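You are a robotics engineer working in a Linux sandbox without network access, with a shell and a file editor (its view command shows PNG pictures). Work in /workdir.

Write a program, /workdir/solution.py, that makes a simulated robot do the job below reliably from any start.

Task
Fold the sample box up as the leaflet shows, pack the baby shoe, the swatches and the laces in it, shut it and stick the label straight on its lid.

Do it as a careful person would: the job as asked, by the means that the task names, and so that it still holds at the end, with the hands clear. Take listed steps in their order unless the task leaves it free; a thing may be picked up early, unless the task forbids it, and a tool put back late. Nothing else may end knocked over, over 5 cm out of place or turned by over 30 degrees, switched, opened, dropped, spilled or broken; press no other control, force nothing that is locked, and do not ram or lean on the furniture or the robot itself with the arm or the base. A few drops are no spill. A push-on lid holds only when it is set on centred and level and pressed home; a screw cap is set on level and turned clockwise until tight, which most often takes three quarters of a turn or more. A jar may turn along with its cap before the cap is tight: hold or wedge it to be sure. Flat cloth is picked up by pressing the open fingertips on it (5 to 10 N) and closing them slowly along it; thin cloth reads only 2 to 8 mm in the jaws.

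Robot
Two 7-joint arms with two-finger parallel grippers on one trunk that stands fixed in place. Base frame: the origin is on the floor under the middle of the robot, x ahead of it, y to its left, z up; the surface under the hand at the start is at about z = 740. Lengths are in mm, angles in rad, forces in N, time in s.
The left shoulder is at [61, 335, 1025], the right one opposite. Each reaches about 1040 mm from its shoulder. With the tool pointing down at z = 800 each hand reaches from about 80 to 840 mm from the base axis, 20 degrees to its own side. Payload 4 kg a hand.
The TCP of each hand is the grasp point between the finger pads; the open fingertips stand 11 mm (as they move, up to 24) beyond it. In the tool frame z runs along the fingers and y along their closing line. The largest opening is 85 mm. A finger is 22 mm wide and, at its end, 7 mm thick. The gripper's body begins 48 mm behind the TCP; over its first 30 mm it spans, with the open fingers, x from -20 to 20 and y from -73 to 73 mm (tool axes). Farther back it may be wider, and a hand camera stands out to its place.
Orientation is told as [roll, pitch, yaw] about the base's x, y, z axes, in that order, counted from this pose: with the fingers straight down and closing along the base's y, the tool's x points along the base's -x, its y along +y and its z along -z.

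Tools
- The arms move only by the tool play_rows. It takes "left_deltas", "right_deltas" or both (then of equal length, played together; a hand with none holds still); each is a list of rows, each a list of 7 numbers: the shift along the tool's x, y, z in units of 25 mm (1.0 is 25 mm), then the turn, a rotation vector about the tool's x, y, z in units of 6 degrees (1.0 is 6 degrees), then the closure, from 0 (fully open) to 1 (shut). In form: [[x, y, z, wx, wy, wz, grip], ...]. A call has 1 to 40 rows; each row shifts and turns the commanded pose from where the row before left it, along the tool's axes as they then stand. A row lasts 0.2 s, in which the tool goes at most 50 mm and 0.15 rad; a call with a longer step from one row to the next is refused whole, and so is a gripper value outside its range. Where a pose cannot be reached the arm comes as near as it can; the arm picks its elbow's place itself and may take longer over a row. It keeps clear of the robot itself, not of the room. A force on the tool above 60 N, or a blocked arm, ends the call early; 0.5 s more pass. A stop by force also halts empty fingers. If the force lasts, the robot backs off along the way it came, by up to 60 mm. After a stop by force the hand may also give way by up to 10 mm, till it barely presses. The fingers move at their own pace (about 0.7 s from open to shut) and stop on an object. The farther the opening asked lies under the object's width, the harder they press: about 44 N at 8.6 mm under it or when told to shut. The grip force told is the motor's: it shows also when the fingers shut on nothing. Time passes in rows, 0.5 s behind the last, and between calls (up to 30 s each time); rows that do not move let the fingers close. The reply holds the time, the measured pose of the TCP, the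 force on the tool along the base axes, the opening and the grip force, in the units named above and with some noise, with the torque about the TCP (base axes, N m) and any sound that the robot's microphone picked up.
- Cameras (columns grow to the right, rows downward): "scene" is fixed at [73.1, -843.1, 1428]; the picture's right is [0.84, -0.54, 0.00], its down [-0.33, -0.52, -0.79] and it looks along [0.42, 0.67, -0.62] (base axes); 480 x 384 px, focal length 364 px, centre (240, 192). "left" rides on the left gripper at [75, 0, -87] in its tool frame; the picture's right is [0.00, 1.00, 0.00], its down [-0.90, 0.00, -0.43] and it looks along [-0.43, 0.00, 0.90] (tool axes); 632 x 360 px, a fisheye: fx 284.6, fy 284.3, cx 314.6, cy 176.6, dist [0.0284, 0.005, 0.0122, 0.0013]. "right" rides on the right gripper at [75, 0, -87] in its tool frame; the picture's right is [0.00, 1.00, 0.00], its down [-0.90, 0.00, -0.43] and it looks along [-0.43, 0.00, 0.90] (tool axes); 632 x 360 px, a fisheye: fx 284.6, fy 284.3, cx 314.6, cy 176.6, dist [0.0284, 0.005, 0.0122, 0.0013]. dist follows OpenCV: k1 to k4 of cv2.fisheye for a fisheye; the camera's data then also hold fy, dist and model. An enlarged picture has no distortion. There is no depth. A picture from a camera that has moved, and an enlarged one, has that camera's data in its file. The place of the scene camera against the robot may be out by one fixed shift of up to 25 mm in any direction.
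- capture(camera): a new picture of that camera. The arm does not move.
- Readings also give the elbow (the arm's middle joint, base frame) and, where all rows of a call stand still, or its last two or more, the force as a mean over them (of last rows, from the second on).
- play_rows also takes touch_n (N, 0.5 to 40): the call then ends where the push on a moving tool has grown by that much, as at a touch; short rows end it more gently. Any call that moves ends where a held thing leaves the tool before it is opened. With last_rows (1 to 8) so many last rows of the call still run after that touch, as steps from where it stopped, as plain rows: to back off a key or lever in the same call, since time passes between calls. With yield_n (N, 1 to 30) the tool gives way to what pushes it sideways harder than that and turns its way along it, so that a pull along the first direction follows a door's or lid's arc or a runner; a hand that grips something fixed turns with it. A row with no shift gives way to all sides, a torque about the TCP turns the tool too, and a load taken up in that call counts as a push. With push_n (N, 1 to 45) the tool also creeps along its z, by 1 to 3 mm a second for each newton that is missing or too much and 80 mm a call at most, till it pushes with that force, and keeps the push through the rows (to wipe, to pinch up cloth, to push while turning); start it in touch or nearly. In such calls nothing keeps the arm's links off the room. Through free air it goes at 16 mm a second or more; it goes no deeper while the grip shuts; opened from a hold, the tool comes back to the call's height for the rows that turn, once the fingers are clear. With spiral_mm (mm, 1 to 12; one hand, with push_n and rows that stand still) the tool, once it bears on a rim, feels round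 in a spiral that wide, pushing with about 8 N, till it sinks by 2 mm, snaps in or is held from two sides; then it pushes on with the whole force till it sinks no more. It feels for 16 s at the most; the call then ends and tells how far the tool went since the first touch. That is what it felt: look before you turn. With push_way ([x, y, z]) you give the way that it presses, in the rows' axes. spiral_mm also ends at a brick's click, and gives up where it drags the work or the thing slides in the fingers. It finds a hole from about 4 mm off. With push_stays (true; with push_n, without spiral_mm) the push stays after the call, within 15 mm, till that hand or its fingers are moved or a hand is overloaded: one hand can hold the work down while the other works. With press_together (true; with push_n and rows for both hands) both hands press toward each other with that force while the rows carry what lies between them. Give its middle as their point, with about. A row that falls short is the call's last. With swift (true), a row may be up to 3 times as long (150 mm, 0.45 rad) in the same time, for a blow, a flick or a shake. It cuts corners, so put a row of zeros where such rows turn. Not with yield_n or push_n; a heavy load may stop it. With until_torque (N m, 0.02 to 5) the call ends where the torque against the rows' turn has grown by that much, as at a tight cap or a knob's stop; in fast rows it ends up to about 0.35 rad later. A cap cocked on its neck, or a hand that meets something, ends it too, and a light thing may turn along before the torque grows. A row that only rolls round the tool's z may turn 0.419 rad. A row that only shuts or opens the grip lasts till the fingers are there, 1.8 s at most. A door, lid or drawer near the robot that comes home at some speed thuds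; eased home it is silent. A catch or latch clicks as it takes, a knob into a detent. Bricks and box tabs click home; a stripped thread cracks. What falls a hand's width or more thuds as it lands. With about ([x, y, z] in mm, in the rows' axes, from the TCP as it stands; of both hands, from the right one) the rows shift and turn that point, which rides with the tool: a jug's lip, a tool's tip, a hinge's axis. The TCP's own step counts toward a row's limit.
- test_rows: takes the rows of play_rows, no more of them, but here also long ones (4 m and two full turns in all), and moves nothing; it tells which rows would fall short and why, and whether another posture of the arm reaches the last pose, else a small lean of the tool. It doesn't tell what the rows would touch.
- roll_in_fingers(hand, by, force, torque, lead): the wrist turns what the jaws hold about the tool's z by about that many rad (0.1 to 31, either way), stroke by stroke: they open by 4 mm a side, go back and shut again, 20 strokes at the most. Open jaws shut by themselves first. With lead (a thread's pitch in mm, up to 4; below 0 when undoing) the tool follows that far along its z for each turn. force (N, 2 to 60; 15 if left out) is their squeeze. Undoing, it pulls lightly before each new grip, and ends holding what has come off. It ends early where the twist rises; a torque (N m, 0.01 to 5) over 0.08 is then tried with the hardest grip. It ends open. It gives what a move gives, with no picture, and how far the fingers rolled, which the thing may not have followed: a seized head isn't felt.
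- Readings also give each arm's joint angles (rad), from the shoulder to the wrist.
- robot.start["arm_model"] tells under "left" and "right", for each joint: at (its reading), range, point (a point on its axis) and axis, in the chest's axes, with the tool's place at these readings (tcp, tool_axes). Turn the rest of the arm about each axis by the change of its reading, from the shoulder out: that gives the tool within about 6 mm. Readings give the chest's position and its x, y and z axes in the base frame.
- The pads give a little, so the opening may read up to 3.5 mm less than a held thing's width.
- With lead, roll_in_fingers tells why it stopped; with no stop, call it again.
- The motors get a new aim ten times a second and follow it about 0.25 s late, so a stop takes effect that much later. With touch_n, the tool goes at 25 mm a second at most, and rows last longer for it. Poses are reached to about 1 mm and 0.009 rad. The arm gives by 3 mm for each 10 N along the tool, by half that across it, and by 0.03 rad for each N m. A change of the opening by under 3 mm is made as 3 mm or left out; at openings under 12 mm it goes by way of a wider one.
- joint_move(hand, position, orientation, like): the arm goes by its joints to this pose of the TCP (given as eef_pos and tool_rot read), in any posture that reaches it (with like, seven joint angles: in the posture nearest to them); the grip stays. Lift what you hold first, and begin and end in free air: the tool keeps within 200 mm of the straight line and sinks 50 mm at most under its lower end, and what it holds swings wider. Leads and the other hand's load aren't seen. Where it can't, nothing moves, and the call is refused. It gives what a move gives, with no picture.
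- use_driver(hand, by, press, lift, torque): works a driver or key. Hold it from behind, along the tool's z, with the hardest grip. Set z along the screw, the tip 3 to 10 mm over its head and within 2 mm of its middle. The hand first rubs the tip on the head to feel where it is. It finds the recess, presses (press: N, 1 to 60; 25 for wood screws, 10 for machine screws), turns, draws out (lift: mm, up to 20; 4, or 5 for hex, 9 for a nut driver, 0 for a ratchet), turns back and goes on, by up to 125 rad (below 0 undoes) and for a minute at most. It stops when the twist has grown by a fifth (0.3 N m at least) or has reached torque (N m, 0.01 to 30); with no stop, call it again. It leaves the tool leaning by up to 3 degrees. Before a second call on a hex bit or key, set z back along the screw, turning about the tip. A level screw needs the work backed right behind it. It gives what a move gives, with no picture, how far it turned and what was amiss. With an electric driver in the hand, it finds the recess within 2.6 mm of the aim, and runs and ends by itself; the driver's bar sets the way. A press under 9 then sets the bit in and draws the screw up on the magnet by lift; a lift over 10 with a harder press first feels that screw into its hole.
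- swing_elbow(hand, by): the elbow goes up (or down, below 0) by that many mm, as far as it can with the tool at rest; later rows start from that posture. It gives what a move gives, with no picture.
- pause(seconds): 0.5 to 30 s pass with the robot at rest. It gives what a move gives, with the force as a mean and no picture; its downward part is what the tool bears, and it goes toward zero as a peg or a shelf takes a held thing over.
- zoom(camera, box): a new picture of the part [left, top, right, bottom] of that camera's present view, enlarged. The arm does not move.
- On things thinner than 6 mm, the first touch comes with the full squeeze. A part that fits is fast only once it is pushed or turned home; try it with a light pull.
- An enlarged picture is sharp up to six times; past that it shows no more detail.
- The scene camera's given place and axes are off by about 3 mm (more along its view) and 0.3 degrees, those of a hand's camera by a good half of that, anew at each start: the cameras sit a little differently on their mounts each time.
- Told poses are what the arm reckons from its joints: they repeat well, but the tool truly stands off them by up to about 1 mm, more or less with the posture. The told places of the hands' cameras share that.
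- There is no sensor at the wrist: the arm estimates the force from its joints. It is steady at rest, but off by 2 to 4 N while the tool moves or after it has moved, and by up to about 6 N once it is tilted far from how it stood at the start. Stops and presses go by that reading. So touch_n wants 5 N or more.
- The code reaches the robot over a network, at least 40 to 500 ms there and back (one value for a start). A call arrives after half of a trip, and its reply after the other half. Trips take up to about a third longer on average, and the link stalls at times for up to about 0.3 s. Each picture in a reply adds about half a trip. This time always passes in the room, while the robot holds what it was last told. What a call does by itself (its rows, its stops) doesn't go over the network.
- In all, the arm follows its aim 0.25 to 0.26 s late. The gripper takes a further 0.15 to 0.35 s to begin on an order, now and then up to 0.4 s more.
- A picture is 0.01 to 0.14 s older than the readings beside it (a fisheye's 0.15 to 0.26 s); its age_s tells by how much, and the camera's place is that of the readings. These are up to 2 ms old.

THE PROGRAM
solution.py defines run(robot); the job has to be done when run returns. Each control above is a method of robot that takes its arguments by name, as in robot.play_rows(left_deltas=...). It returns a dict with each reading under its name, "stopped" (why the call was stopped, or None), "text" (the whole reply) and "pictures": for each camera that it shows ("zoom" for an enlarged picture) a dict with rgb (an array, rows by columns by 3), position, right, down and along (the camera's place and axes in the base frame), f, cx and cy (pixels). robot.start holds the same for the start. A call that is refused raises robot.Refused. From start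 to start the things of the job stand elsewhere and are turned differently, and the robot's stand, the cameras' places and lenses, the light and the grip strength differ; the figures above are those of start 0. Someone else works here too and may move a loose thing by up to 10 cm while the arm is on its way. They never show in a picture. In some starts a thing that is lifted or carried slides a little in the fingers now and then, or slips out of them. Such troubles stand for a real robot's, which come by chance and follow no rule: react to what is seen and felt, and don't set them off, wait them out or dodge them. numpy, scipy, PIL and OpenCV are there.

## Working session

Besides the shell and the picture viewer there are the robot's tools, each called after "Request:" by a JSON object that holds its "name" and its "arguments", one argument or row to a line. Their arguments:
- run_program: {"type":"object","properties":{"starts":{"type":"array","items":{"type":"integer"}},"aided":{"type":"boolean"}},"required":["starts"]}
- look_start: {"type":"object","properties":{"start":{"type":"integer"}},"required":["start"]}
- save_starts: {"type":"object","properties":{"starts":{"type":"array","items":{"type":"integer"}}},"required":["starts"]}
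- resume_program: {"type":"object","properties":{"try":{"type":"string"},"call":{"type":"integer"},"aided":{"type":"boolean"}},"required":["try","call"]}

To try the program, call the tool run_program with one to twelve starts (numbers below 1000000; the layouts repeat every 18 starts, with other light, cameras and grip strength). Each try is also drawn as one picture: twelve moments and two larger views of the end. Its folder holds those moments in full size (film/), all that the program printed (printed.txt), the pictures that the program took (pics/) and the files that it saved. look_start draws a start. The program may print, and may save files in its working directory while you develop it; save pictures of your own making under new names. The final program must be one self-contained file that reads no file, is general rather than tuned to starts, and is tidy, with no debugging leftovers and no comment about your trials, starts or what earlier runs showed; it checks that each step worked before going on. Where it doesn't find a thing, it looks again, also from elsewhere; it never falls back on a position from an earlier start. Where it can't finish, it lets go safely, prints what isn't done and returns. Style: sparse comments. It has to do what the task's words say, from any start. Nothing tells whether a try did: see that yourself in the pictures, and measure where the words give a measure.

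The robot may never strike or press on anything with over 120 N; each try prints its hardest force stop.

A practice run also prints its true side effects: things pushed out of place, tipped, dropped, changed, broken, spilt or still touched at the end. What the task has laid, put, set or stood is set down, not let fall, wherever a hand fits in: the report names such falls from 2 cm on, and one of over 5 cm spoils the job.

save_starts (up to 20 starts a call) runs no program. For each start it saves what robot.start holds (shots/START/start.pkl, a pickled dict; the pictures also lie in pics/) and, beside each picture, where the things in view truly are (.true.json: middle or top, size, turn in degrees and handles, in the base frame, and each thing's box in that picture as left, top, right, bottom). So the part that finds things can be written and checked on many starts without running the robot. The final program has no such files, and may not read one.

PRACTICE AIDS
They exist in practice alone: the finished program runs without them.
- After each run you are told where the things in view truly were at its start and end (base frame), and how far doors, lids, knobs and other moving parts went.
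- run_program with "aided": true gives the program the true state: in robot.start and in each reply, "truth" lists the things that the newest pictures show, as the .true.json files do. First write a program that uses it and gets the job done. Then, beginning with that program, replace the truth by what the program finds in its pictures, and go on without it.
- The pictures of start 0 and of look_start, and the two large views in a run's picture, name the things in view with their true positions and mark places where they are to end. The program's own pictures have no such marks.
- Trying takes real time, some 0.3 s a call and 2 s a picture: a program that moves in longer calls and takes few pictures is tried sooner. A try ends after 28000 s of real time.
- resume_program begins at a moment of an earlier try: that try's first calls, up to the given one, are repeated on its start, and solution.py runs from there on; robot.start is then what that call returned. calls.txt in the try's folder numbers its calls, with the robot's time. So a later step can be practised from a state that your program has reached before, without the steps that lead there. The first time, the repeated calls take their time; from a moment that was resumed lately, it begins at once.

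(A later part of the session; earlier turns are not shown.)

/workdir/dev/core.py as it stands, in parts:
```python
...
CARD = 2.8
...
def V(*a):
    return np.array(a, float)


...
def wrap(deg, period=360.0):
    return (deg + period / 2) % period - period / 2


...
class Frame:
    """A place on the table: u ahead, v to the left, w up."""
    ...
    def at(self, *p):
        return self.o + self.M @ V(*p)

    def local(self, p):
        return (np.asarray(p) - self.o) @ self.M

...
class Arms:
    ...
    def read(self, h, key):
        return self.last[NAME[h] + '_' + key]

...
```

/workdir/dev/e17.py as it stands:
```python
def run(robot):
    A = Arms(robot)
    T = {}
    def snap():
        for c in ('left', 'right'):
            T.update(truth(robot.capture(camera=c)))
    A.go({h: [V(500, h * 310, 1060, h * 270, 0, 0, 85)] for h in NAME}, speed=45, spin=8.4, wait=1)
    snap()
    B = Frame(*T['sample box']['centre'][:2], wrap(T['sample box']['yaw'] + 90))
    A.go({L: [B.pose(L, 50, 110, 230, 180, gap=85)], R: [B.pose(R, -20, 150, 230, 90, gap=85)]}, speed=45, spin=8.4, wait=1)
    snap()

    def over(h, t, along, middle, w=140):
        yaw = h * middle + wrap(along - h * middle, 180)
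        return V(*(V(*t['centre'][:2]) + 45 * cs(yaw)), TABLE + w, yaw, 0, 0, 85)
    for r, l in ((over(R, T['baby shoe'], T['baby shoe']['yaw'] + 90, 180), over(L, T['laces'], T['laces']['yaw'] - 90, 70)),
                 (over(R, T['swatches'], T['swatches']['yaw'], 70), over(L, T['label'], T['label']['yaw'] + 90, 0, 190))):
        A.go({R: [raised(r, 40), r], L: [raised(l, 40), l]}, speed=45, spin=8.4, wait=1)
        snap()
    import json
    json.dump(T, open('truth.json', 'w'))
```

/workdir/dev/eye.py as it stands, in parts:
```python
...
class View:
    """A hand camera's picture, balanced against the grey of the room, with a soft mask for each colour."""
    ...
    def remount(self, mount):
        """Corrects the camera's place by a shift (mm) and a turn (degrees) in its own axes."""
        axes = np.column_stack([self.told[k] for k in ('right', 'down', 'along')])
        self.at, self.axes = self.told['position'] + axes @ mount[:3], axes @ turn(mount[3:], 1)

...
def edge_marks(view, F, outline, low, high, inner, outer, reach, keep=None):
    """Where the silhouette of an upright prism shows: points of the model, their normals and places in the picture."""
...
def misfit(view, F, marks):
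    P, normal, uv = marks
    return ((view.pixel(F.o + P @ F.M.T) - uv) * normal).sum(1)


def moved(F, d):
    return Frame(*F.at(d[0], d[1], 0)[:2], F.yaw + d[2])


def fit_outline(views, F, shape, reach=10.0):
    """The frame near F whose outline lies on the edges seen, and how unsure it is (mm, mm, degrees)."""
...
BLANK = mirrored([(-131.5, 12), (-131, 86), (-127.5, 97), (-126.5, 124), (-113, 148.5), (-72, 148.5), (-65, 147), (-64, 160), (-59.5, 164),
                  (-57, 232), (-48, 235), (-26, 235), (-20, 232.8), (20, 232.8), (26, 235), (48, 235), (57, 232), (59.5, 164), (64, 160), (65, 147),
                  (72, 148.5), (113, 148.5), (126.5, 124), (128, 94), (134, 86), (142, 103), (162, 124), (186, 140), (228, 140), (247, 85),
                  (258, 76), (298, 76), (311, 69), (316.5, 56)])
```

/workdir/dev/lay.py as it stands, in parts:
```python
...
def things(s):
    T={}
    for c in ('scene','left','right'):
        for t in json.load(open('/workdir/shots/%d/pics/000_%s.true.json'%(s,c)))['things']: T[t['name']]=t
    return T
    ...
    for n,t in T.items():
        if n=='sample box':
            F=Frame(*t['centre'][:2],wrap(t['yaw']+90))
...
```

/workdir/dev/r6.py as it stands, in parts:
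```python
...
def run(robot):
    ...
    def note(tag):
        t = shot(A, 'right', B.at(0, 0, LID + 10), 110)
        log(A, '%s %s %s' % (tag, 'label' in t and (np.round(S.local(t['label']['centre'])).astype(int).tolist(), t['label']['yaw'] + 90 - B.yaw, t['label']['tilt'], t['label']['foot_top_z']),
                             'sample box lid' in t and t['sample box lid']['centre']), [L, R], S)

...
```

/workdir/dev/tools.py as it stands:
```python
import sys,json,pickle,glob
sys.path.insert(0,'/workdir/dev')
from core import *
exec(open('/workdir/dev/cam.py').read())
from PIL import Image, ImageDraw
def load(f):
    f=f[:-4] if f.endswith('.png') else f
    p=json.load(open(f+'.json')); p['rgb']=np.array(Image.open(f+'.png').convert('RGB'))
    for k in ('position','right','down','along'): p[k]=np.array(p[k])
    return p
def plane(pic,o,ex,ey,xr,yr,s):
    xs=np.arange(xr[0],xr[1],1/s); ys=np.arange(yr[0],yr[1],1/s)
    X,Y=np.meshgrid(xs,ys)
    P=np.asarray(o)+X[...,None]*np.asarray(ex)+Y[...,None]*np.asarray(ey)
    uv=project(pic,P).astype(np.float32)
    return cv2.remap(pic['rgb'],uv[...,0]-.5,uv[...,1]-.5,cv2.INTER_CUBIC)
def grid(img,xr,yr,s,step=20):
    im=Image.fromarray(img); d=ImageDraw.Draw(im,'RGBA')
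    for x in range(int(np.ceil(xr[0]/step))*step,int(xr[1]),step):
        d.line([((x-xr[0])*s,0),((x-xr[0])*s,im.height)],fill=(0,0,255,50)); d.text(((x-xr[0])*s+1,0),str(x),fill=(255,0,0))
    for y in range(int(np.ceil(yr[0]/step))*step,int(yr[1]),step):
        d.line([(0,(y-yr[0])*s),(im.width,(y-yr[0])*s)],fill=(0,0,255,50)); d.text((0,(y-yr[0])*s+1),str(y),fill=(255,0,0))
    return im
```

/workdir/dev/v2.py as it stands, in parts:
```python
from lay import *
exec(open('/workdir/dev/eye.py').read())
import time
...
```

View /workdir/tmp/a.png

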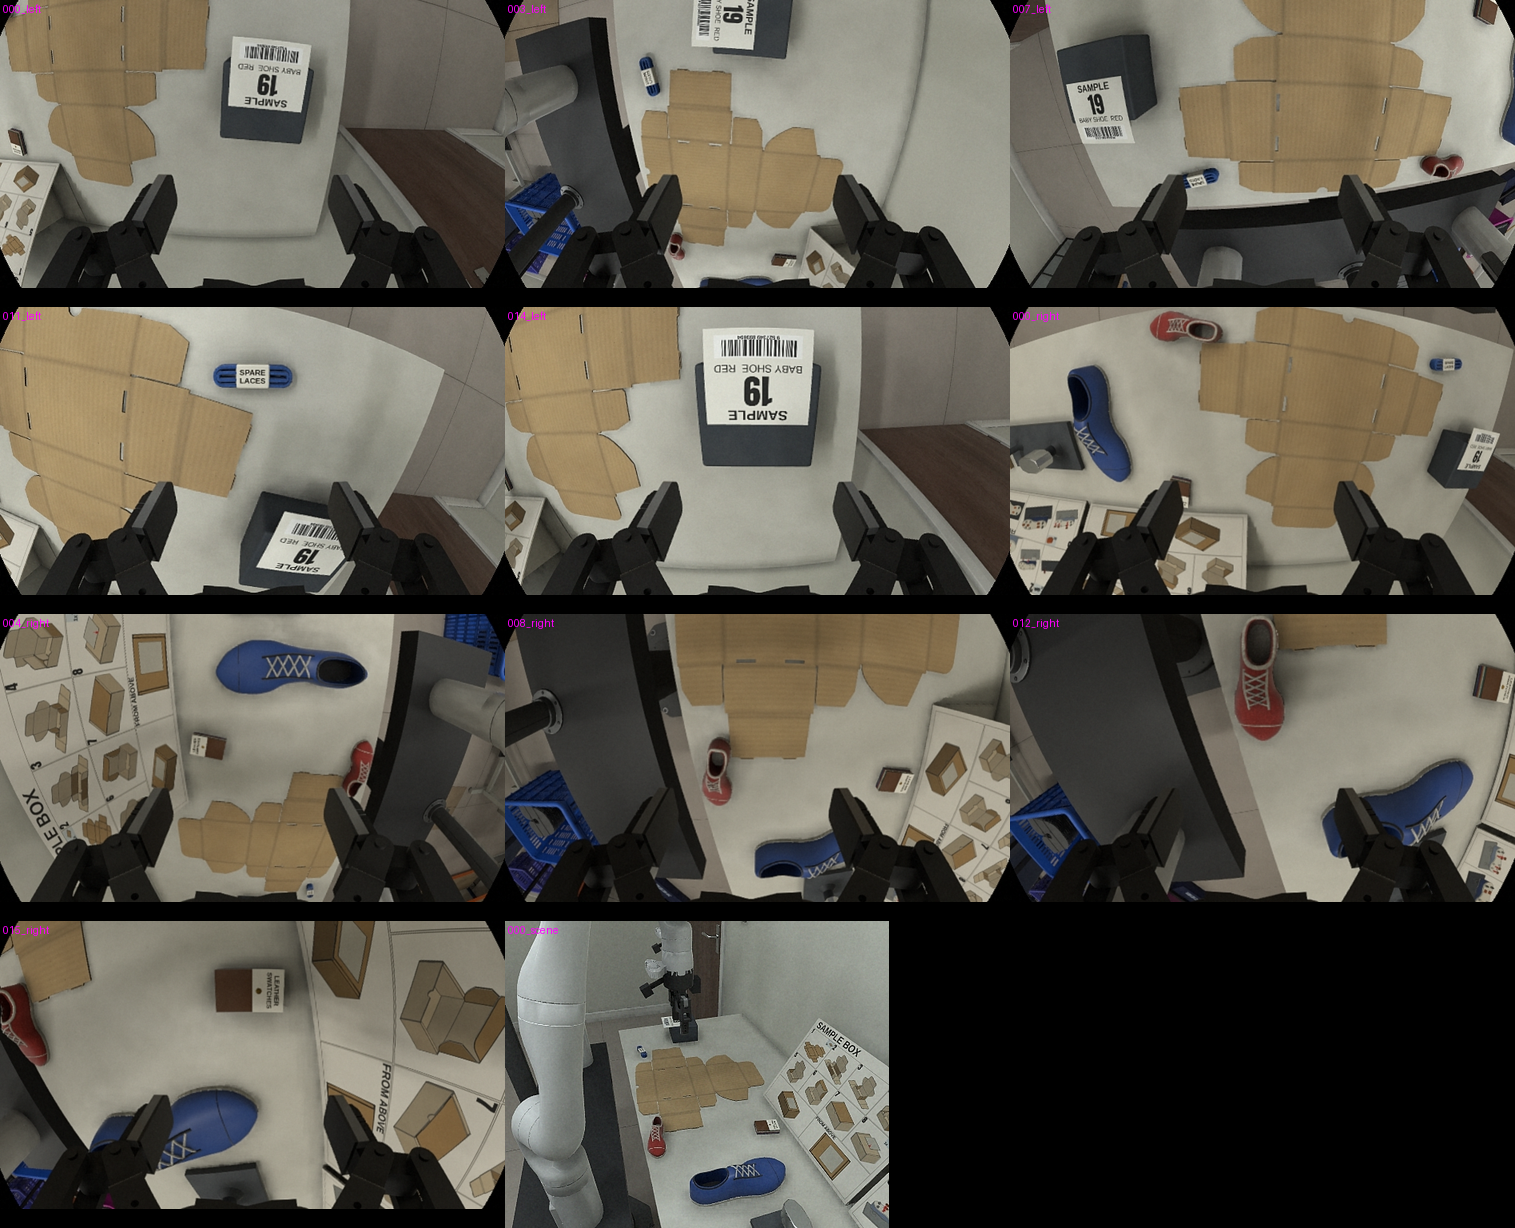

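```bash
cd /workdir; cat > dev/v3.py <<'EOF'
from lay import *
exec(open('/workdir/dev/eye.py').read())
import time
print({tuple(things(s)['sample box']['foot_top_z']) for s in list(range(18))+[30,32,50,68]})
FLAT=(BLANK,0,CARD,'card','pale')
def calibrate(shots,F):
    """shots: list of (hand, view)"""
    n=len(shots)
    def apply(x):
        for i,(h,v) in enumerate(shots):
            v.remount(x[3:9] if h==L else x[9:15]); v.at=v.at+x[15+3*i:18+3*i]
        return moved(F,x[:3])
    x=np.zeros(15+3*n)
    prior=1/np.r_[50,50,20,([1.7]*3+[0.17]*3)*2,[0.6]*3*n]
    for r in (10,4,2):
        G=apply(x)
        marks=[edge_marks(v,G,*FLAT,r) for h,v in shots]
        def errors(x):
            G=apply(x)
            return np.concatenate([np.arctan(misfit(v,G,m)/s)*s*0.6 for (h,v),m in zip(shots,marks)]+[x*prior])
        s=max(1,r/3)
        x=least_squares(errors,x).x
    G=apply(x)
    return G,x,[ (len(m[0]),np.median(abs(misfit(v,G,m)))) for (h,v),m in zip(shots,marks)]
for s in (9,13,5,10,2):
    d='/workdir/runs/042_start%d/'%s
    T=json.load(open(d+'truth.json')); B=Frame(*T['sample box']['centre'][:2],wrap(T['sample box']['yaw']+90))
    fs=sorted(glob.glob(d+'pics/*_left.png')+glob.glob(d+'pics/*_right.png'))
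    allv=[(L if 'left' in f else R,View(load(f))) for f in fs]
    for use in (allv[:2],allv[:4],allv[:6],allv):
        for h,v in allv: v.remount(np.zeros(6))
        t=time.time()
        G,x,st=calibrate(use,B)
        print(s,len(use),np.round([*B.local(G.o)[:2],G.yaw-B.yaw],1),np.round(x[3:9],2),np.round(x[9:15],2),'%.1fs'%(time.time()-t))
        out=''
        for h,v in allv:
            v.remount(x[3:9] if h==L else x[9:15])
            H,u=fit_outline([v],G,FLAT,6); out+=' %4.1f,%4.1f'%tuple(B.local(H.o)[:2])
        print('     ',out)
    print(' '.join('%d:%.2f'%k for k in st), np.round(x[15:],1).tolist())
EOF
cd dev; python3 v3.py
```

```text
{(740.0, 743.0)}
9 2 [ 0.2 -0.6  0.2] [-2.51 -1.24  0.32  0.04 -0.03 -0.01] [ 2.51 -0.2   2.7  -0.06  0.03  0.04] 0.1s
        0.3,-0.2  0.2,-1.0  0.2, 4.4  1.0,-3.2  4.4, 3.1  1.9,-1.8 -0.6,-0.6  1.3,-3.0 -0.3, 0.4  2.6,-3.0
9 4 [1.9 0.6 0.2] [-1.38  0.54  1.7  -0.08 -0.06  0.06] [ 3.13  1.27  3.22 -0.11 -0.04  0.16] 0.3s
        2.7, 1.5  2.4,-0.4  1.3, 1.6  1.3,-0.6  1.4, 2.1  2.6,-3.7  1.3, 1.2  2.3,-5.0  2.0, 1.8  3.5,-4.2
9 6 [1.6 0.2 0.1] [-0.43  0.26  2.21 -0.11 -0.14  0.08] [ 2.83 -0.58  2.7  -0.16 -0.03  0.11] 0.5s
        2.4, 2.1  0.8,-0.9  1.6, 1.7  1.4,-2.2  1.4, 1.7  2.1,-2.1  1.0, 1.8  1.7,-3.2  1.7, 2.6  3.3,-2.7
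9 10 [1.6 0.2 0.2] [-1.58  0.42  1.95 -0.07 -0.07  0.05] [ 2.86 -1.47  1.79 -0.21 -0.08  0.1 ] 2.0s
        2.5, 1.3  0.1,-1.3  1.0, 1.8  1.9,-2.5  1.6, 2.4  1.9,-1.3  1.3, 1.0  1.9,-2.2  1.8, 1.7  3.1,-1.6
262:0.16 323:0.20 310:0.20 250:0.27 248:0.33 184:0.27 172:0.31 31:1.84 210:0.16 51:0.81 [-0.8, -0.7, 0.1, 1.5, 1.0, -0.5, 0.4, -1.2, 0.1, -0.1, 1.2, 0.3, -0.3, -1.6, -0.6, 0.2, 1.2, -0.4, 0.2, -0.8, -0.2, -0.1, 0.6, -0.2, -0.5, -0.7, 0.5, -0.4, 1.1, 0.5]
13 2 [-0.9 -2.1 -0.3] [-0.42  0.6  -0.28 -0.   -0.09 -0.09] [ 0.42 -0.02 -0.93 -0.05 -0.01  0.01] 0.1s
       -1.1,-2.0 -0.9,-2.2 -0.1, 2.9 -0.5,-1.7  3.5,-0.1 -1.7,-1.0 -1.6,-0.7 -1.5,-2.7 -0.5, 0.4 -0.9,-2.1
13 4 [ 0.3 -0.8 -0.5] [ 0.17  2.22  0.27 -0.07 -0.09  0.03] [ 0.82  0.31 -0.7  -0.09 -0.07  0.13] 0.3s
        0.8,-0.9  0.3,-1.7  0.3, 0.4 -0.1,-0.7  1.1,-1.0 -1.2,-1.6 -0.1,-0.0 -1.4,-2.8  1.1, 0.2  0.3,-0.8
13 6 [-0.  -0.9 -0.6] [ 0.47  2.69  0.43 -0.05 -0.15  0.1 ] [ 1.26 -0.07 -0.92 -0.07 -0.07  0.17] 0.5s
        0.8,-0.8 -0.1,-1.1 -0.3, 0.3 -0.5,-1.3  0.5,-0.9 -0.5,-1.1 -0.1,-0.0 -0.9,-3.4  1.0, 0.2 -0.0,-0.9
13 10 [-0.1 -1.  -0.5] [-0.34  3.1   0.15  0.01 -0.11  0.13] [ 0.67  0.32 -1.15 -0.03 -0.07  0.16] 1.4s
        0.7,-1.3 -0.0,-1.4 -0.8, 0.4  0.0,-1.2  0.6,-0.6 -1.0,-1.3 -0.0,-0.6 -0.7,-2.7  0.6,-0.3 -0.1,-1.0
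277:0.22 263:0.17 254:0.16 316:0.15 255:0.31 193:0.21 210:0.30 149:0.33 288:0.25 0:nan [-0.5, 0.2, -0.2, -0.0, 0.2, -0.1, 0.4, -0.7, 0.2, -0.1, 0.2, -0.1, -0.6, -0.4, -0.1, 1.0, 0.2, -0.0, -0.0, -0.4, 0.0, 0.4, 1.1, 0.3, -0.6, -0.5, 0.2, 0.0, 0.0, 0.0]
5 2 [ 0.6 -1.6 -0.2] [-0.33  0.42  1.29  0.05 -0.04 -0.07] [ 0.33 -0.71 -0.68 -0.14 -0.08 -0.05] 0.1s
        0.5,-1.6  0.7,-1.6 -3.0,-0.6  1.0,-0.3 -0.5, 3.3 -0.4, 0.0  0.1, 5.1  0.4,-0.8  2.2, 0.1  1.0,-2.4
5 4 [-0.3 -0.2 -0.2] [ 1.39  0.49  1.41  0.07 -0.01 -0.11] [ 1.53 -0.55 -0.6  -0.14 -0.06 -0.11] 0.3s
       -0.1, 0.3  0.2,-0.5 -1.0, 0.2 -0.5,-0.7 -0.3, 1.4  0.6,-0.1 -0.2, 3.6  0.5,-2.0  1.3, 1.8  1.5,-1.8
5 6 [-0.1  0.1 -0.2] [ 2.7   0.23  2.05  0.04 -0.1  -0.13] [ 1.23 -0.41 -0.62 -0.13 -0.05 -0.12] 0.5s
       -0.3, 0.8  0.3,-0.8 -0.7, 0.4 -0.3,-0.6 -0.3, 0.7  0.4,-0.2 -0.8, 3.1  0.2,-1.8  0.7, 2.6  1.4,-1.9
5 10 [ 0.   0.1 -0.2] [ 2.21 -0.38  1.63  0.02 -0.08 -0.11] [ 0.94 -0.85 -1.27 -0.14 -0.06 -0.12] 1.4s
       -0.7, 0.4 -0.1,-1.1 -1.1, 0.7  0.2,-0.7  0.2, 1.0  0.2, 0.3 -0.1, 3.2  0.2,-1.0  0.4, 2.0  0.9,-1.4
335:0.22 301:0.21 275:0.17 318:0.18 252:0.33 164:0.28 46:0.26 103:0.32 155:0.28 62:0.19 [0.4, -0.4, 0.1, 0.4, 0.9, -0.1, 0.7, -0.6, 0.1, 0.1, 0.6, -0.2, -0.5, -0.7, -0.5, -0.1, -0.1, -0.0, 0.1, -0.2, 0.1, 0.1, 0.7, 0.2, -0.7, -1.2, 0.0, -0.5, 0.9, 0.2]
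10 2 [-0.3 -0.2  0.4] [-0.65 -0.7   0.92  0.06 -0.01 -0.11] [ 0.64 -1.09  2.84  0.12 -0.07  0.09] 0.2s
       -0.3,-0.1 -0.2,-0.2 -1.2, 3.6 -1.9, 0.1  3.5, 1.9 -1.6,-1.7  0.7, 1.5  0.1,-3.9  0.5, 1.2  0.8,-4.0
10 4 [-0.   0.8  0.2] [ 0.12  0.13  1.82 -0.06 -0.08  0.02] [ 0.86 -0.76  3.43  0.19 -0.13  0.32] 0.3s
        0.7, 1.0  0.2, 0.1 -0.4, 1.7 -0.6, 0.3  1.4, 1.5 -0.7,-1.8 -1.2, 2.5  1.1,-3.4  1.3, 2.2  1.8,-3.6
10 6 [-0.1  0.4  0.1] [ 1.13  0.63  2.32 -0.06 -0.18  0.13] [ 0.73 -1.44  2.8   0.22 -0.1   0.37] 0.5s
        0.6, 1.3 -0.7,-0.1 -0.2, 1.1 -0.1,-0.6  0.5, 1.2 -0.3,-0.8 -2.7, 2.5  2.0,-2.6  1.1, 3.0  1.7,-2.5
10 10 [0.4 0.3 0.1] [ 0.57 -0.31  1.9  -0.12 -0.16  0.12] [ 0.15 -2.4   1.73  0.14 -0.11  0.41] 1.7s
        0.4, 0.7 -0.8,-0.7 -0.7, 1.3  0.7,-0.4  1.2, 1.7 -0.6,-0.2 -2.0, 2.0  2.0,-1.2  0.7, 2.4  1.2,-1.6
296:0.19 336:0.23 317:0.19 290:0.30 250:0.35 165:0.26 46:0.75 196:0.24 242:0.22 142:0.34 [0.0, -0.3, -0.2, 1.4, 0.3, -0.6, 0.6, -1.0, 0.0, -0.1, 0.5, -0.7, -1.0, -0.7, -0.2, 1.0, 0.2, 0.1, -0.2, -0.9, -0.3, -0.5, 1.3, 0.5, -1.0, -1.0, 0.4, -0.2, 1.7, 0.4]
2 2 [-1.  -1.1 -0. ] [-2.66  0.23 -2.06 -0.08 -0.04 -0.1 ] [2.66 0.46 0.63 0.   0.14 0.16] 0.2s
       -0.9,-0.6 -1.2,-1.6 -2.0, 2.2 -4.0,-3.0  1.1, 2.8  1.5,-3.3  1.6, 1.8 -3.8,-4.0  0.7,-0.3 -1.0,-1.1
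2 4 [-0.6 -0.9 -0.1] [-2.35  1.37 -1.85 -0.08  0.07 -0.09] [ 2.41  1.14  0.2  -0.05  0.05  0.2 ] 0.3s
        0.6, 0.0 -0.2,-2.6 -1.1, 0.6 -2.1,-1.9 -0.1, 1.7  0.9,-4.3  0.5, 2.4 -3.2,-2.9  1.7, 0.8 -0.6,-0.9
2 6 [-0.4 -1.  -0.1] [-1.29  1.89 -1.83 -0.04  0.05 -0.03] [ 1.89 -0.38  0.07 -0.12  0.07  0.21] 0.6s
        0.9, 1.0 -1.3,-2.8 -0.5, 0.4 -2.0,-2.9 -0.5, 0.7  0.5,-3.1 -1.0, 2.1 -2.4,-4.0  1.5, 2.0 -0.4,-1.0
2 10 [-0.6 -0.8 -0.1] [-1.64  0.97 -2.59 -0.06  0.05 -0.04] [ 0.84  0.48 -0.01 -0.06  0.12  0.16] 1.6s
       -0.0, 0.9 -1.3,-3.4 -0.5, 1.2 -1.6,-2.8  0.4, 0.9 -0.4,-3.6 -0.2, 1.3 -2.1,-2.9  0.7, 1.2 -0.6,-0.8
251:0.19 337:0.22 310:0.22 265:0.17 256:0.32 192:0.33 38:0.28 241:0.24 123:0.26 0:nan [-0.2, -1.3, 0.2, 0.1, 1.9, -0.0, 0.3, -1.4, -0.0, 0.3, 1.1, 0.3, -0.4, -1.6, -0.1, -0.5, 2.0, -0.8, 0.3, -0.8, 0.2, 0.7, 1.7, 0.5, -0.7, -1.5, 0.2, 0.0, 0.0, 0.0]
numpy/_core/fromnumeric.py:3860: RuntimeWarning: Mean of empty slice.
  return _methods._mean(a, axis=axis, dtype=dtype,
numpy/_core/_methods.py:144: RuntimeWarning: invalid value encountered in scalar divide
  ret = ret.dtype.type(ret / rcount)
```

```bash
cd /workdir; cat > dev/v4.py <<'EOF'
from lay import *
exec(open('/workdir/dev/eye.py').read())
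import time,warnings
warnings.simplefilter('ignore')
np.set_printoptions(suppress=True,linewidth=200)
FLAT=(BLANK,0,CARD,'card','pale')
def calibrate(shots,F,pe):
    n=len(shots)
    def apply(x):
        for i,(h,v) in enumerate(shots):
            v.remount(x[3:9] if h==L else x[9:15]); v.at=v.at+x[24+3*i:27+3*i]+(x[15:18] if h==L else x[18:21])
        return moved(F,x[:3])
    x=np.zeros(24+3*n)
    prior=1/np.r_[50,50,20,([1.7]*3+[0.17]*3)*2,pe,[0.6]*3*n]
    for r in (10,4,2):
        G=apply(x)
        marks=[edge_marks(v,G,*FLAT,r) for h,v in shots]
        def errors(x):
            G=apply(x)
            return np.concatenate([np.arctan((misfit(v,G,(m[0]*V(1+x[21]/200,1+x[22]/200,1),*m[1:]))+x[23])/s)*s*0.6 for (h,v),m in zip(shots,marks)]+[x*prior])
        s=max(1,r/3)
        f=least_squares(errors,x); x=f.x
    G=apply(x)
    return G,x,f.cost
for s in (9,13,5,10,2):
    d='/workdir/runs/042_start%d/'%s
    T=json.load(open(d+'truth.json')); B=Frame(*T['sample box']['centre'][:2],wrap(T['sample box']['yaw']+90))
    fs=sorted(glob.glob(d+'pics/*_left.png')+glob.glob(d+'pics/*_right.png'))
    allv=[(L if 'left' in f else R,View(load(f))) for f in fs][:6]
    e=1e-3
    for pe in ([e]*9,[3]*6+[e]*3,[e]*6+[3,3,e],[e]*8+[1],[3]*6+[3,3,1]):
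        G,x,c=calibrate(allv,B,pe)
        print(s,'%.1f'%c,np.round([*B.local(G.o)[:2],G.yaw-B.yaw],1),np.round(x[3:15],1),np.round(x[15:24],2),'%.2f'%x[24:].std())
EOF
cd dev; python3 v4.py
```

```text
9 55.7 [1.6 0.2 0.1] [-0.4  0.3  2.2 -0.1 -0.1  0.1  2.8 -0.6  2.7 -0.2 -0.   0.1] [-0. -0. -0.  0.  0. -0.  0.  0.  0.] 0.78
9 31.9 [ 1.6 -0.2  0.3] [-0.6  0.1  0.8 -0.1 -0.1 -0.1  1.8  0.8  1.2 -0.1  0.  -0. ] [-1.03 -1.92 -1.91  1.03  1.93 -2.21  0.    0.    0.  ] 0.18
9 33.2 [ 1.  -0.1  0.1] [ 0.3  0.3 -0.5 -0.2 -0.2  0.1  1.8 -0.1 -0.1 -0.1 -0.   0.1] [-0.   -0.    0.    0.    0.    0.    1.85  1.83  0.  ] 0.27
9 39.1 [1.4 0.1 0.1] [ 0.2  0.2  0.8 -0.2 -0.2  0.1  2.2 -0.8  1.5 -0.2  0.   0.1] [-0.   -0.   -0.    0.    0.   -0.    0.    0.    0.46] 0.51
9 26.8 [ 1.3 -0.2  0.3] [-0.  -0.1  0.2 -0.2 -0.1 -0.1  1.6  0.   0.4 -0.2  0.  -0. ] [-0.97 -1.01 -0.62  0.97  1.01 -0.99  0.65  0.39  0.26] 0.12
13 33.2 [-0.  -0.9 -0.6] [ 0.5  2.7  0.4 -0.1 -0.2  0.1  1.3 -0.1 -0.9 -0.1 -0.1  0.2] [-0. -0.  0.  0.  0.  0.  0. -0.  0.] 0.30
13 29.4 [ 0.  -1.1 -0.4] [ 0.2  2.2  0.9 -0.1 -0.1 -0.1  1.  -0.1 -0.3 -0.1  0.  -0. ] [-1.12 -0.3   0.54  1.12  0.31  0.68  0.   -0.    0.  ] 0.15
13 32.2 [-0.2 -0.9 -0.6] [ 0.6  2.6 -0.1 -0.1 -0.2  0.1  1.   0.2 -1.5 -0.1 -0.1  0.2] [-0.   -0.    0.    0.    0.    0.    0.48  0.22  0.  ] 0.28
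13 28.4 [-0.1 -0.9 -0.6] [ 0.8  2.6 -0.4 -0.1 -0.2  0.1  0.8 -0.2 -1.6 -0.1 -0.   0.2] [-0.    0.    0.    0.   -0.    0.    0.   -0.    0.25] 0.28
13 23.0 [-0.1 -1.2 -0.3] [ 0.6  1.7  0.4 -0.1 -0.1 -0.1  0.6 -0.4 -0.7 -0.1  0.   0. ] [-1.2   0.12  1.21  1.2  -0.12  1.45  0.22 -0.32  0.32] 0.06
5 35.9 [-0.1  0.1 -0.2] [ 2.7  0.2  2.   0.  -0.1 -0.1  1.2 -0.4 -0.6 -0.1 -0.1 -0.1] [ 0. -0. -0. -0.  0.  0.  0.  0.  0.] 0.33
5 32.3 [-0.1  0.1 -0.2] [ 2.6  0.6  0.8  0.  -0.1 -0.1  1.1 -0.4 -0.3 -0.1 -0.1 -0.1] [ 0.16 -0.74 -1.55 -0.16  0.74  0.34  0.   -0.    0.  ] 0.16
5 32.6 [-0.1  0.2 -0.2] [ 2.7 -0.1  0.8  0.  -0.1 -0.1  1.  -0.2 -1.9 -0.1 -0.1 -0.1] [ 0.   -0.   -0.   -0.    0.    0.    0.86  0.58  0.  ] 0.17
5 30.5 [ 0.   0.2 -0.2] [ 2.8 -0.1  0.9  0.  -0.1 -0.1  0.9 -0.7 -1.3 -0.2 -0.  -0.1] [ 0.   -0.   -0.   -0.    0.    0.    0.   -0.    0.28] 0.22
5 28.7 [ 0.   0.1 -0.2] [ 2.7  0.2  0.6 -0.  -0.1 -0.1  1.1 -0.7 -0.5 -0.1 -0.1 -0.1] [ 0.06 -0.67 -1.37 -0.06  0.67  0.54 -0.12 -0.52  0.25] 0.16
10 49.7 [-0.1  0.4  0.1] [ 1.1  0.6  2.3 -0.1 -0.2  0.1  0.7 -1.4  2.8  0.2 -0.1  0.4] [-0. -0. -0.  0.  0. -0.  0.  0.  0.] 0.44
10 38.7 [-0.1  0.3  0.4] [ 0.4  0.8  1.  -0.1 -0.  -0.1  0.1 -0.5  0.7  0.2 -0.   0.1] [-1.62 -0.63 -1.64  1.62  0.63 -2.53  0.   -0.    0.  ] 0.22
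10 43.5 [0.  0.4 0.1] [ 1.3  0.3  0.6 -0.1 -0.2  0.1  0.5 -1.4  1.   0.2 -0.1  0.4] [-0.    0.   -0.    0.   -0.   -0.    1.05  0.96  0.  ] 0.35
10 39.0 [0.2 0.5 0.1] [ 1.4  0.2  0.7 -0.1 -0.2  0.1  0.4 -1.9  1.6  0.1 -0.1  0.4] [-0.   -0.   -0.    0.    0.   -0.    0.   -0.    0.42] 0.35
10 31.6 [0.1 0.5 0.4] [ 0.8 -0.1  0.1 -0.2 -0.1 -0.2 -0.1 -1.3 -0.1  0.1  0.   0.2] [-1.61  0.15 -0.4   1.61 -0.15 -1.48  0.34  0.09  0.38] 0.17
2 57.2 [-0.4 -1.  -0.1] [-1.3  1.9 -1.8 -0.   0.  -0.   1.9 -0.4  0.1 -0.1  0.1  0.2] [-0. -0.  0.  0.  0. -0.  0.  0.  0.] 0.89
2 28.9 [-0.6 -1.4 -0. ] [-1.2  0.5 -0.4 -0.   0.1 -0.1  0.7  0.5  0.4 -0.   0.1  0.1] [-0.27 -2.38  1.82  0.27  2.38 -0.35  0.   -0.    0.  ] 0.16
2 39.5 [-1.1 -1.  -0.1] [-1.   2.  -4.6 -0.1  0.  -0.   0.7  0.1 -2.6 -0.1  0.1  0.2] [-0.   -0.    0.    0.    0.    0.    1.78  1.68  0.  ] 0.41
2 42.1 [-0.6 -0.9 -0.1] [-1.   1.6 -3.4 -0.1  0.  -0.   1.1 -0.6 -1.2 -0.2  0.1  0.2] [-0.   -0.    0.    0.    0.    0.    0.    0.    0.46] 0.65
2 23.9 [-0.5 -1.4 -0. ] [-1.   0.2 -0.5 -0.1  0.  -0.1  0.7  0.2  0.2 -0.1  0.1  0.1] [-0.26 -2.4   1.79  0.26  2.41 -0.24 -0.34 -0.74  0.31] 0.16
```

```bash
cd /workdir; ls tmp pics runs | head -120; cd dev; python3 lay.py
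```

```text
pics:

runs:
002_start2
003_start1
004_start1
005_start12
006_start1
007_start1
008_start1
009_start10
010_start10
011_start10
012_start10
013_start1
013_start14
013_start16
014_start13
014_start14
014_start16
014_start8
015_start14
015_start15
016_start14
016_start15
017_start15
018_start14
018_start15
019_start12
019_start8
020_start12
020_start8
021_start12
021_start8
022_start12
023_start12
023_start8
024_start12
024_start3
025_start12
025_start3
026_start12
027_start12
028_start12
029_start12
030_start1
030_start12
030_start16
030_start6
031_start1
032_start12
033_start12
034_start10
034_start12
034_start14
034_start16
034_start2
035_start12
036_start12
037_start12
037_start14
037_start16
039_start14
039_start32
039_start50
039_start68
040_start12
041_start12
042_start10
042_start13
042_start2
042_start5
042_start9

tmp:
a.png
blank.npy
leaf.png
scenes0.png
scenes1.png
```

View /workdir/tmp/a.png

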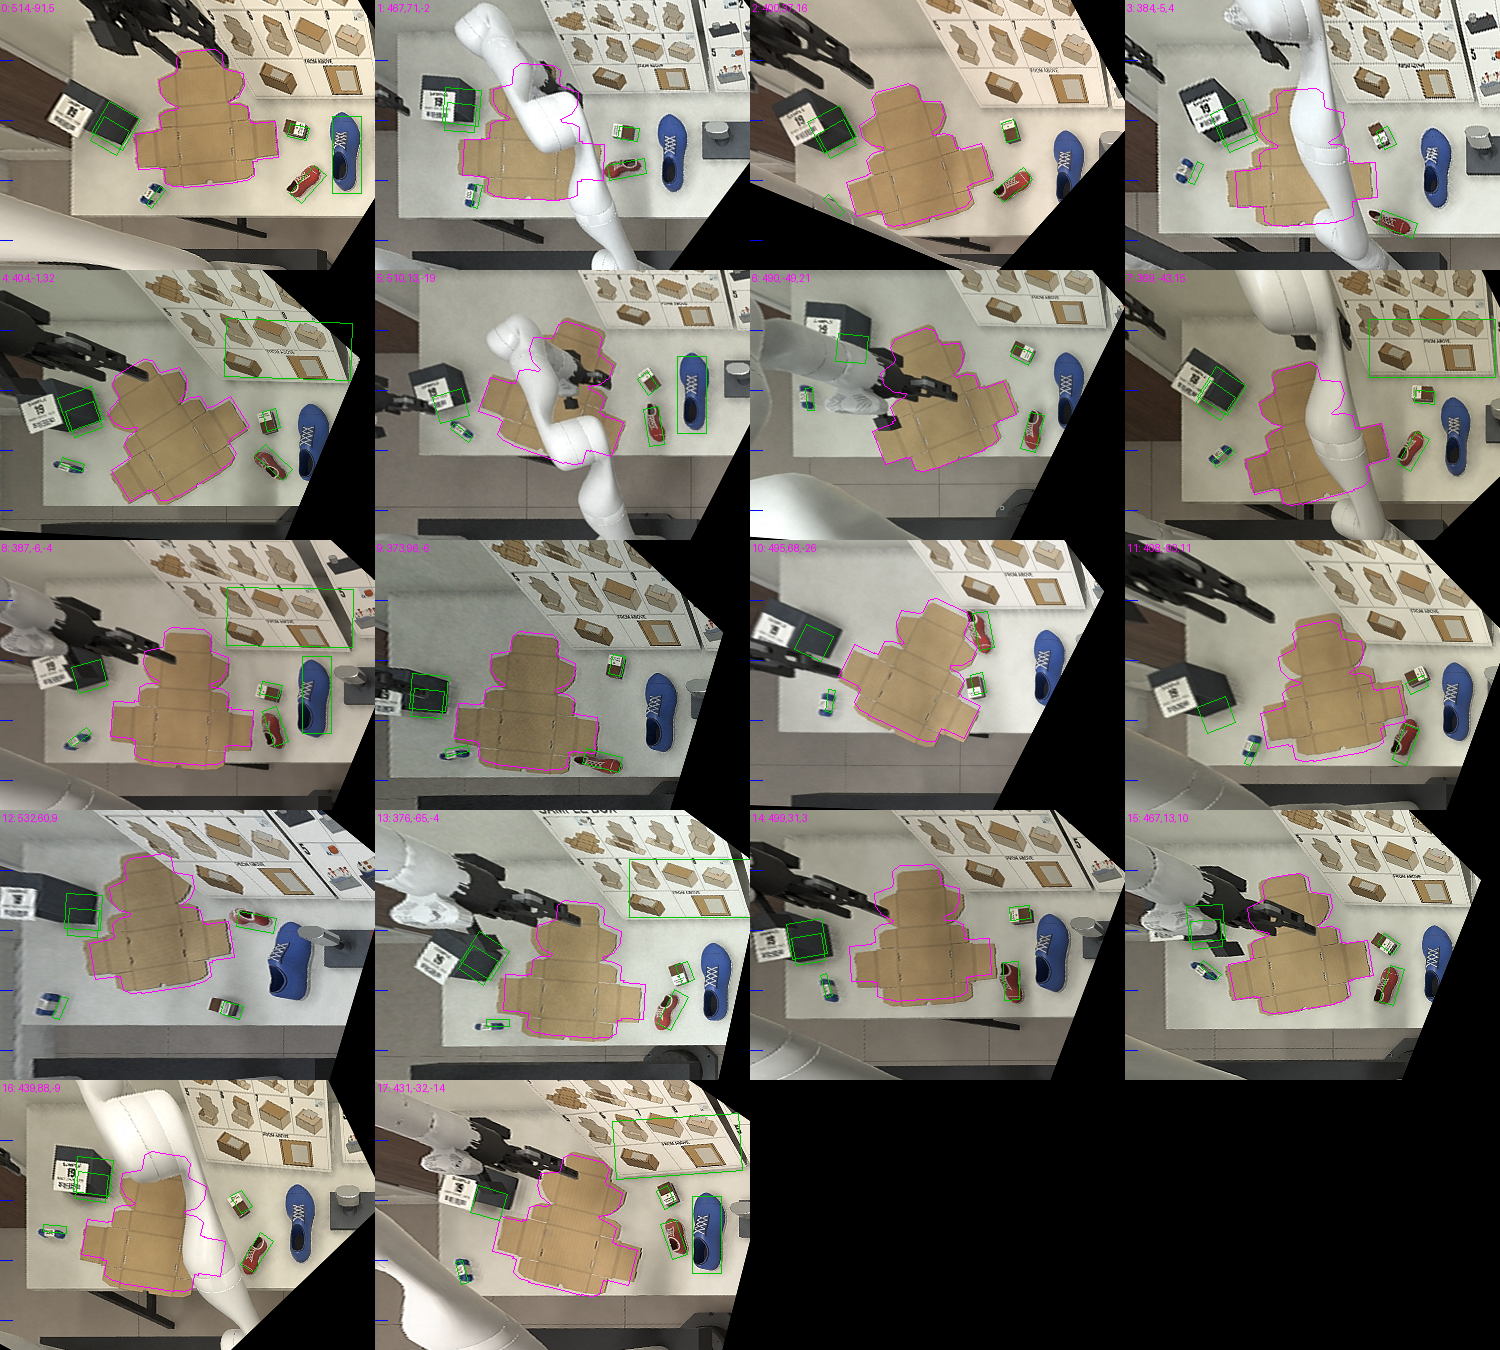

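View /workdir/tmp/leaf.png

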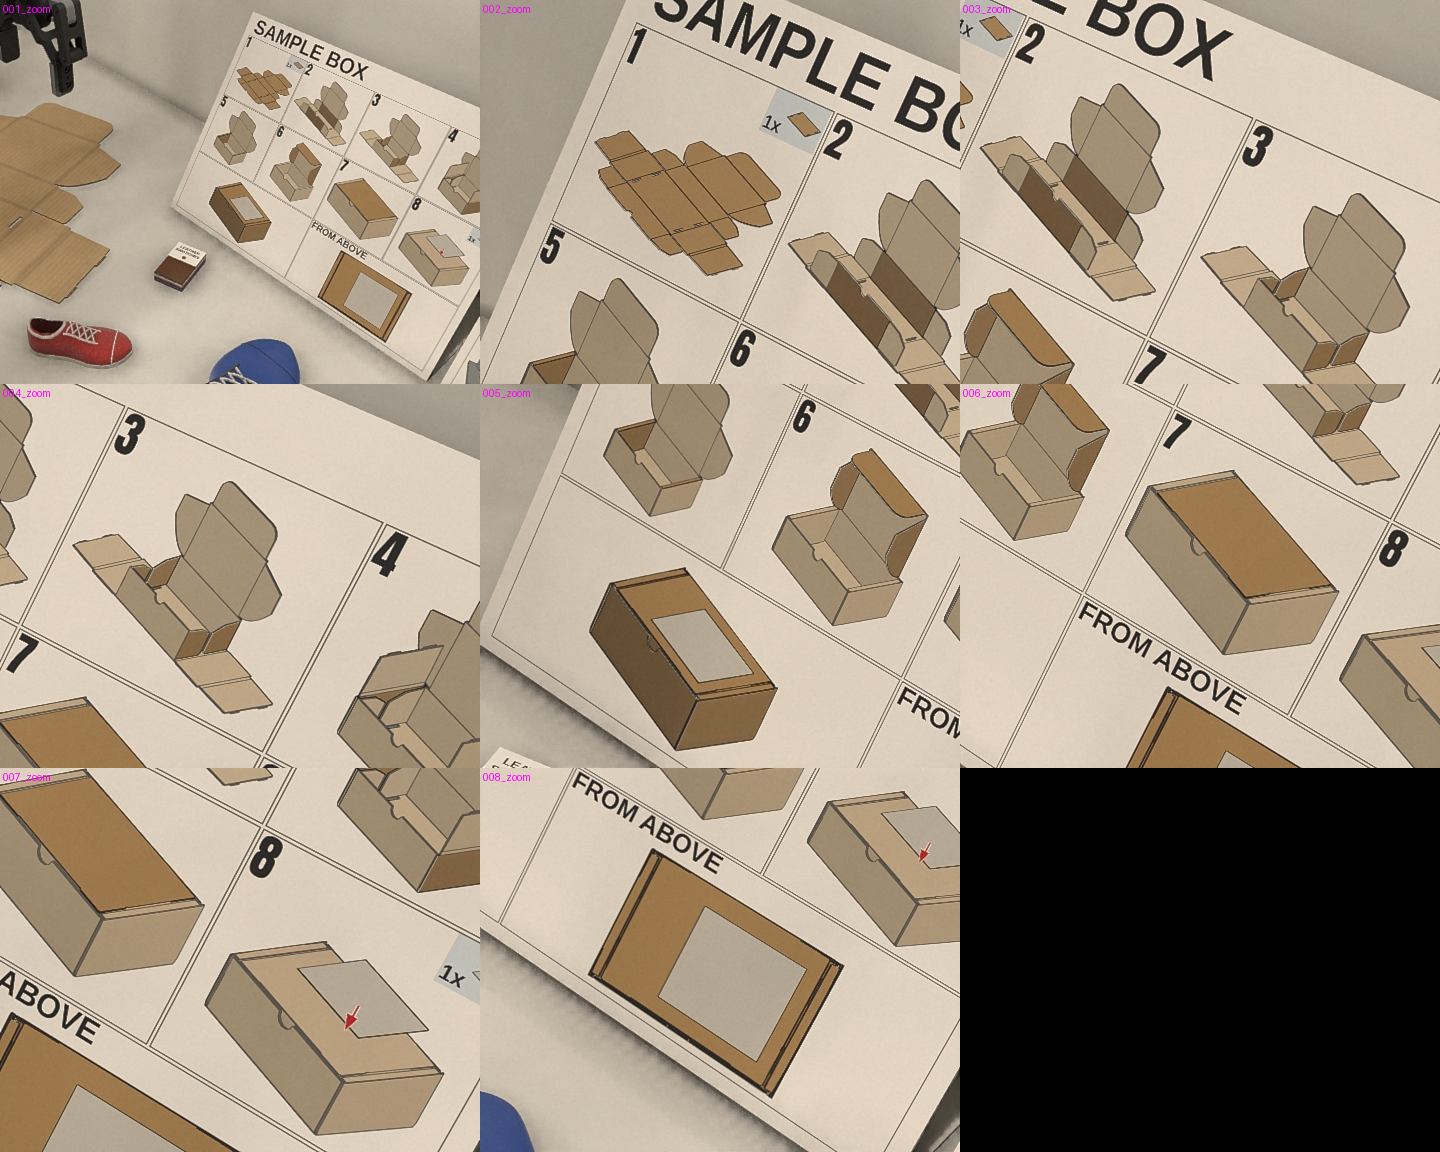

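```bash
cd /workdir; cat > dev/v5.py <<'EOF'
from lay import *
exec(open('/workdir/dev/eye.py').read())
rows=[]
for s in (9,13,5,10,2):
    d='/workdir/runs/042_start%d/'%s
    T=json.load(open(d+'truth.json')); row=[]
    for n,f,w,dy in (('baby shoe','012_right',18,90),('swatches','015_right',17,90),('swatches','008_right',17,90),('swatches','004_right',17,90),('laces','011_left',10,0),('label','014_left',75,90)):
        F=Frame(*T[n]['centre'][:2],T[n]['yaw']+dy)
        fs=glob.glob(d+'pics/%s.png'%f)
        if not fs: fs=sorted(glob.glob(d+'pics/*_%s.png'%f[4:]))[{'012':3,'015':4,'008':2,'004':1,'011':3,'014':4}[f[:3]]:]
        r=100 if n=='label' else 75
        img=plane(load(fs[0]),F.at(0,0,w),F.M[:,0],-F.M[:,1],(-r,r),(-r,r),120/r)[:240,:240]
        row.append(np.array(grid(img,(-r,r),(-r,r),120/r,25)))
    rows.append(np.hstack(row))
Image.fromarray(np.vstack(rows)).save('/workdir/tmp/a.png')
EOF
cd dev; python3 v5.py
```

```text
(no output)
```

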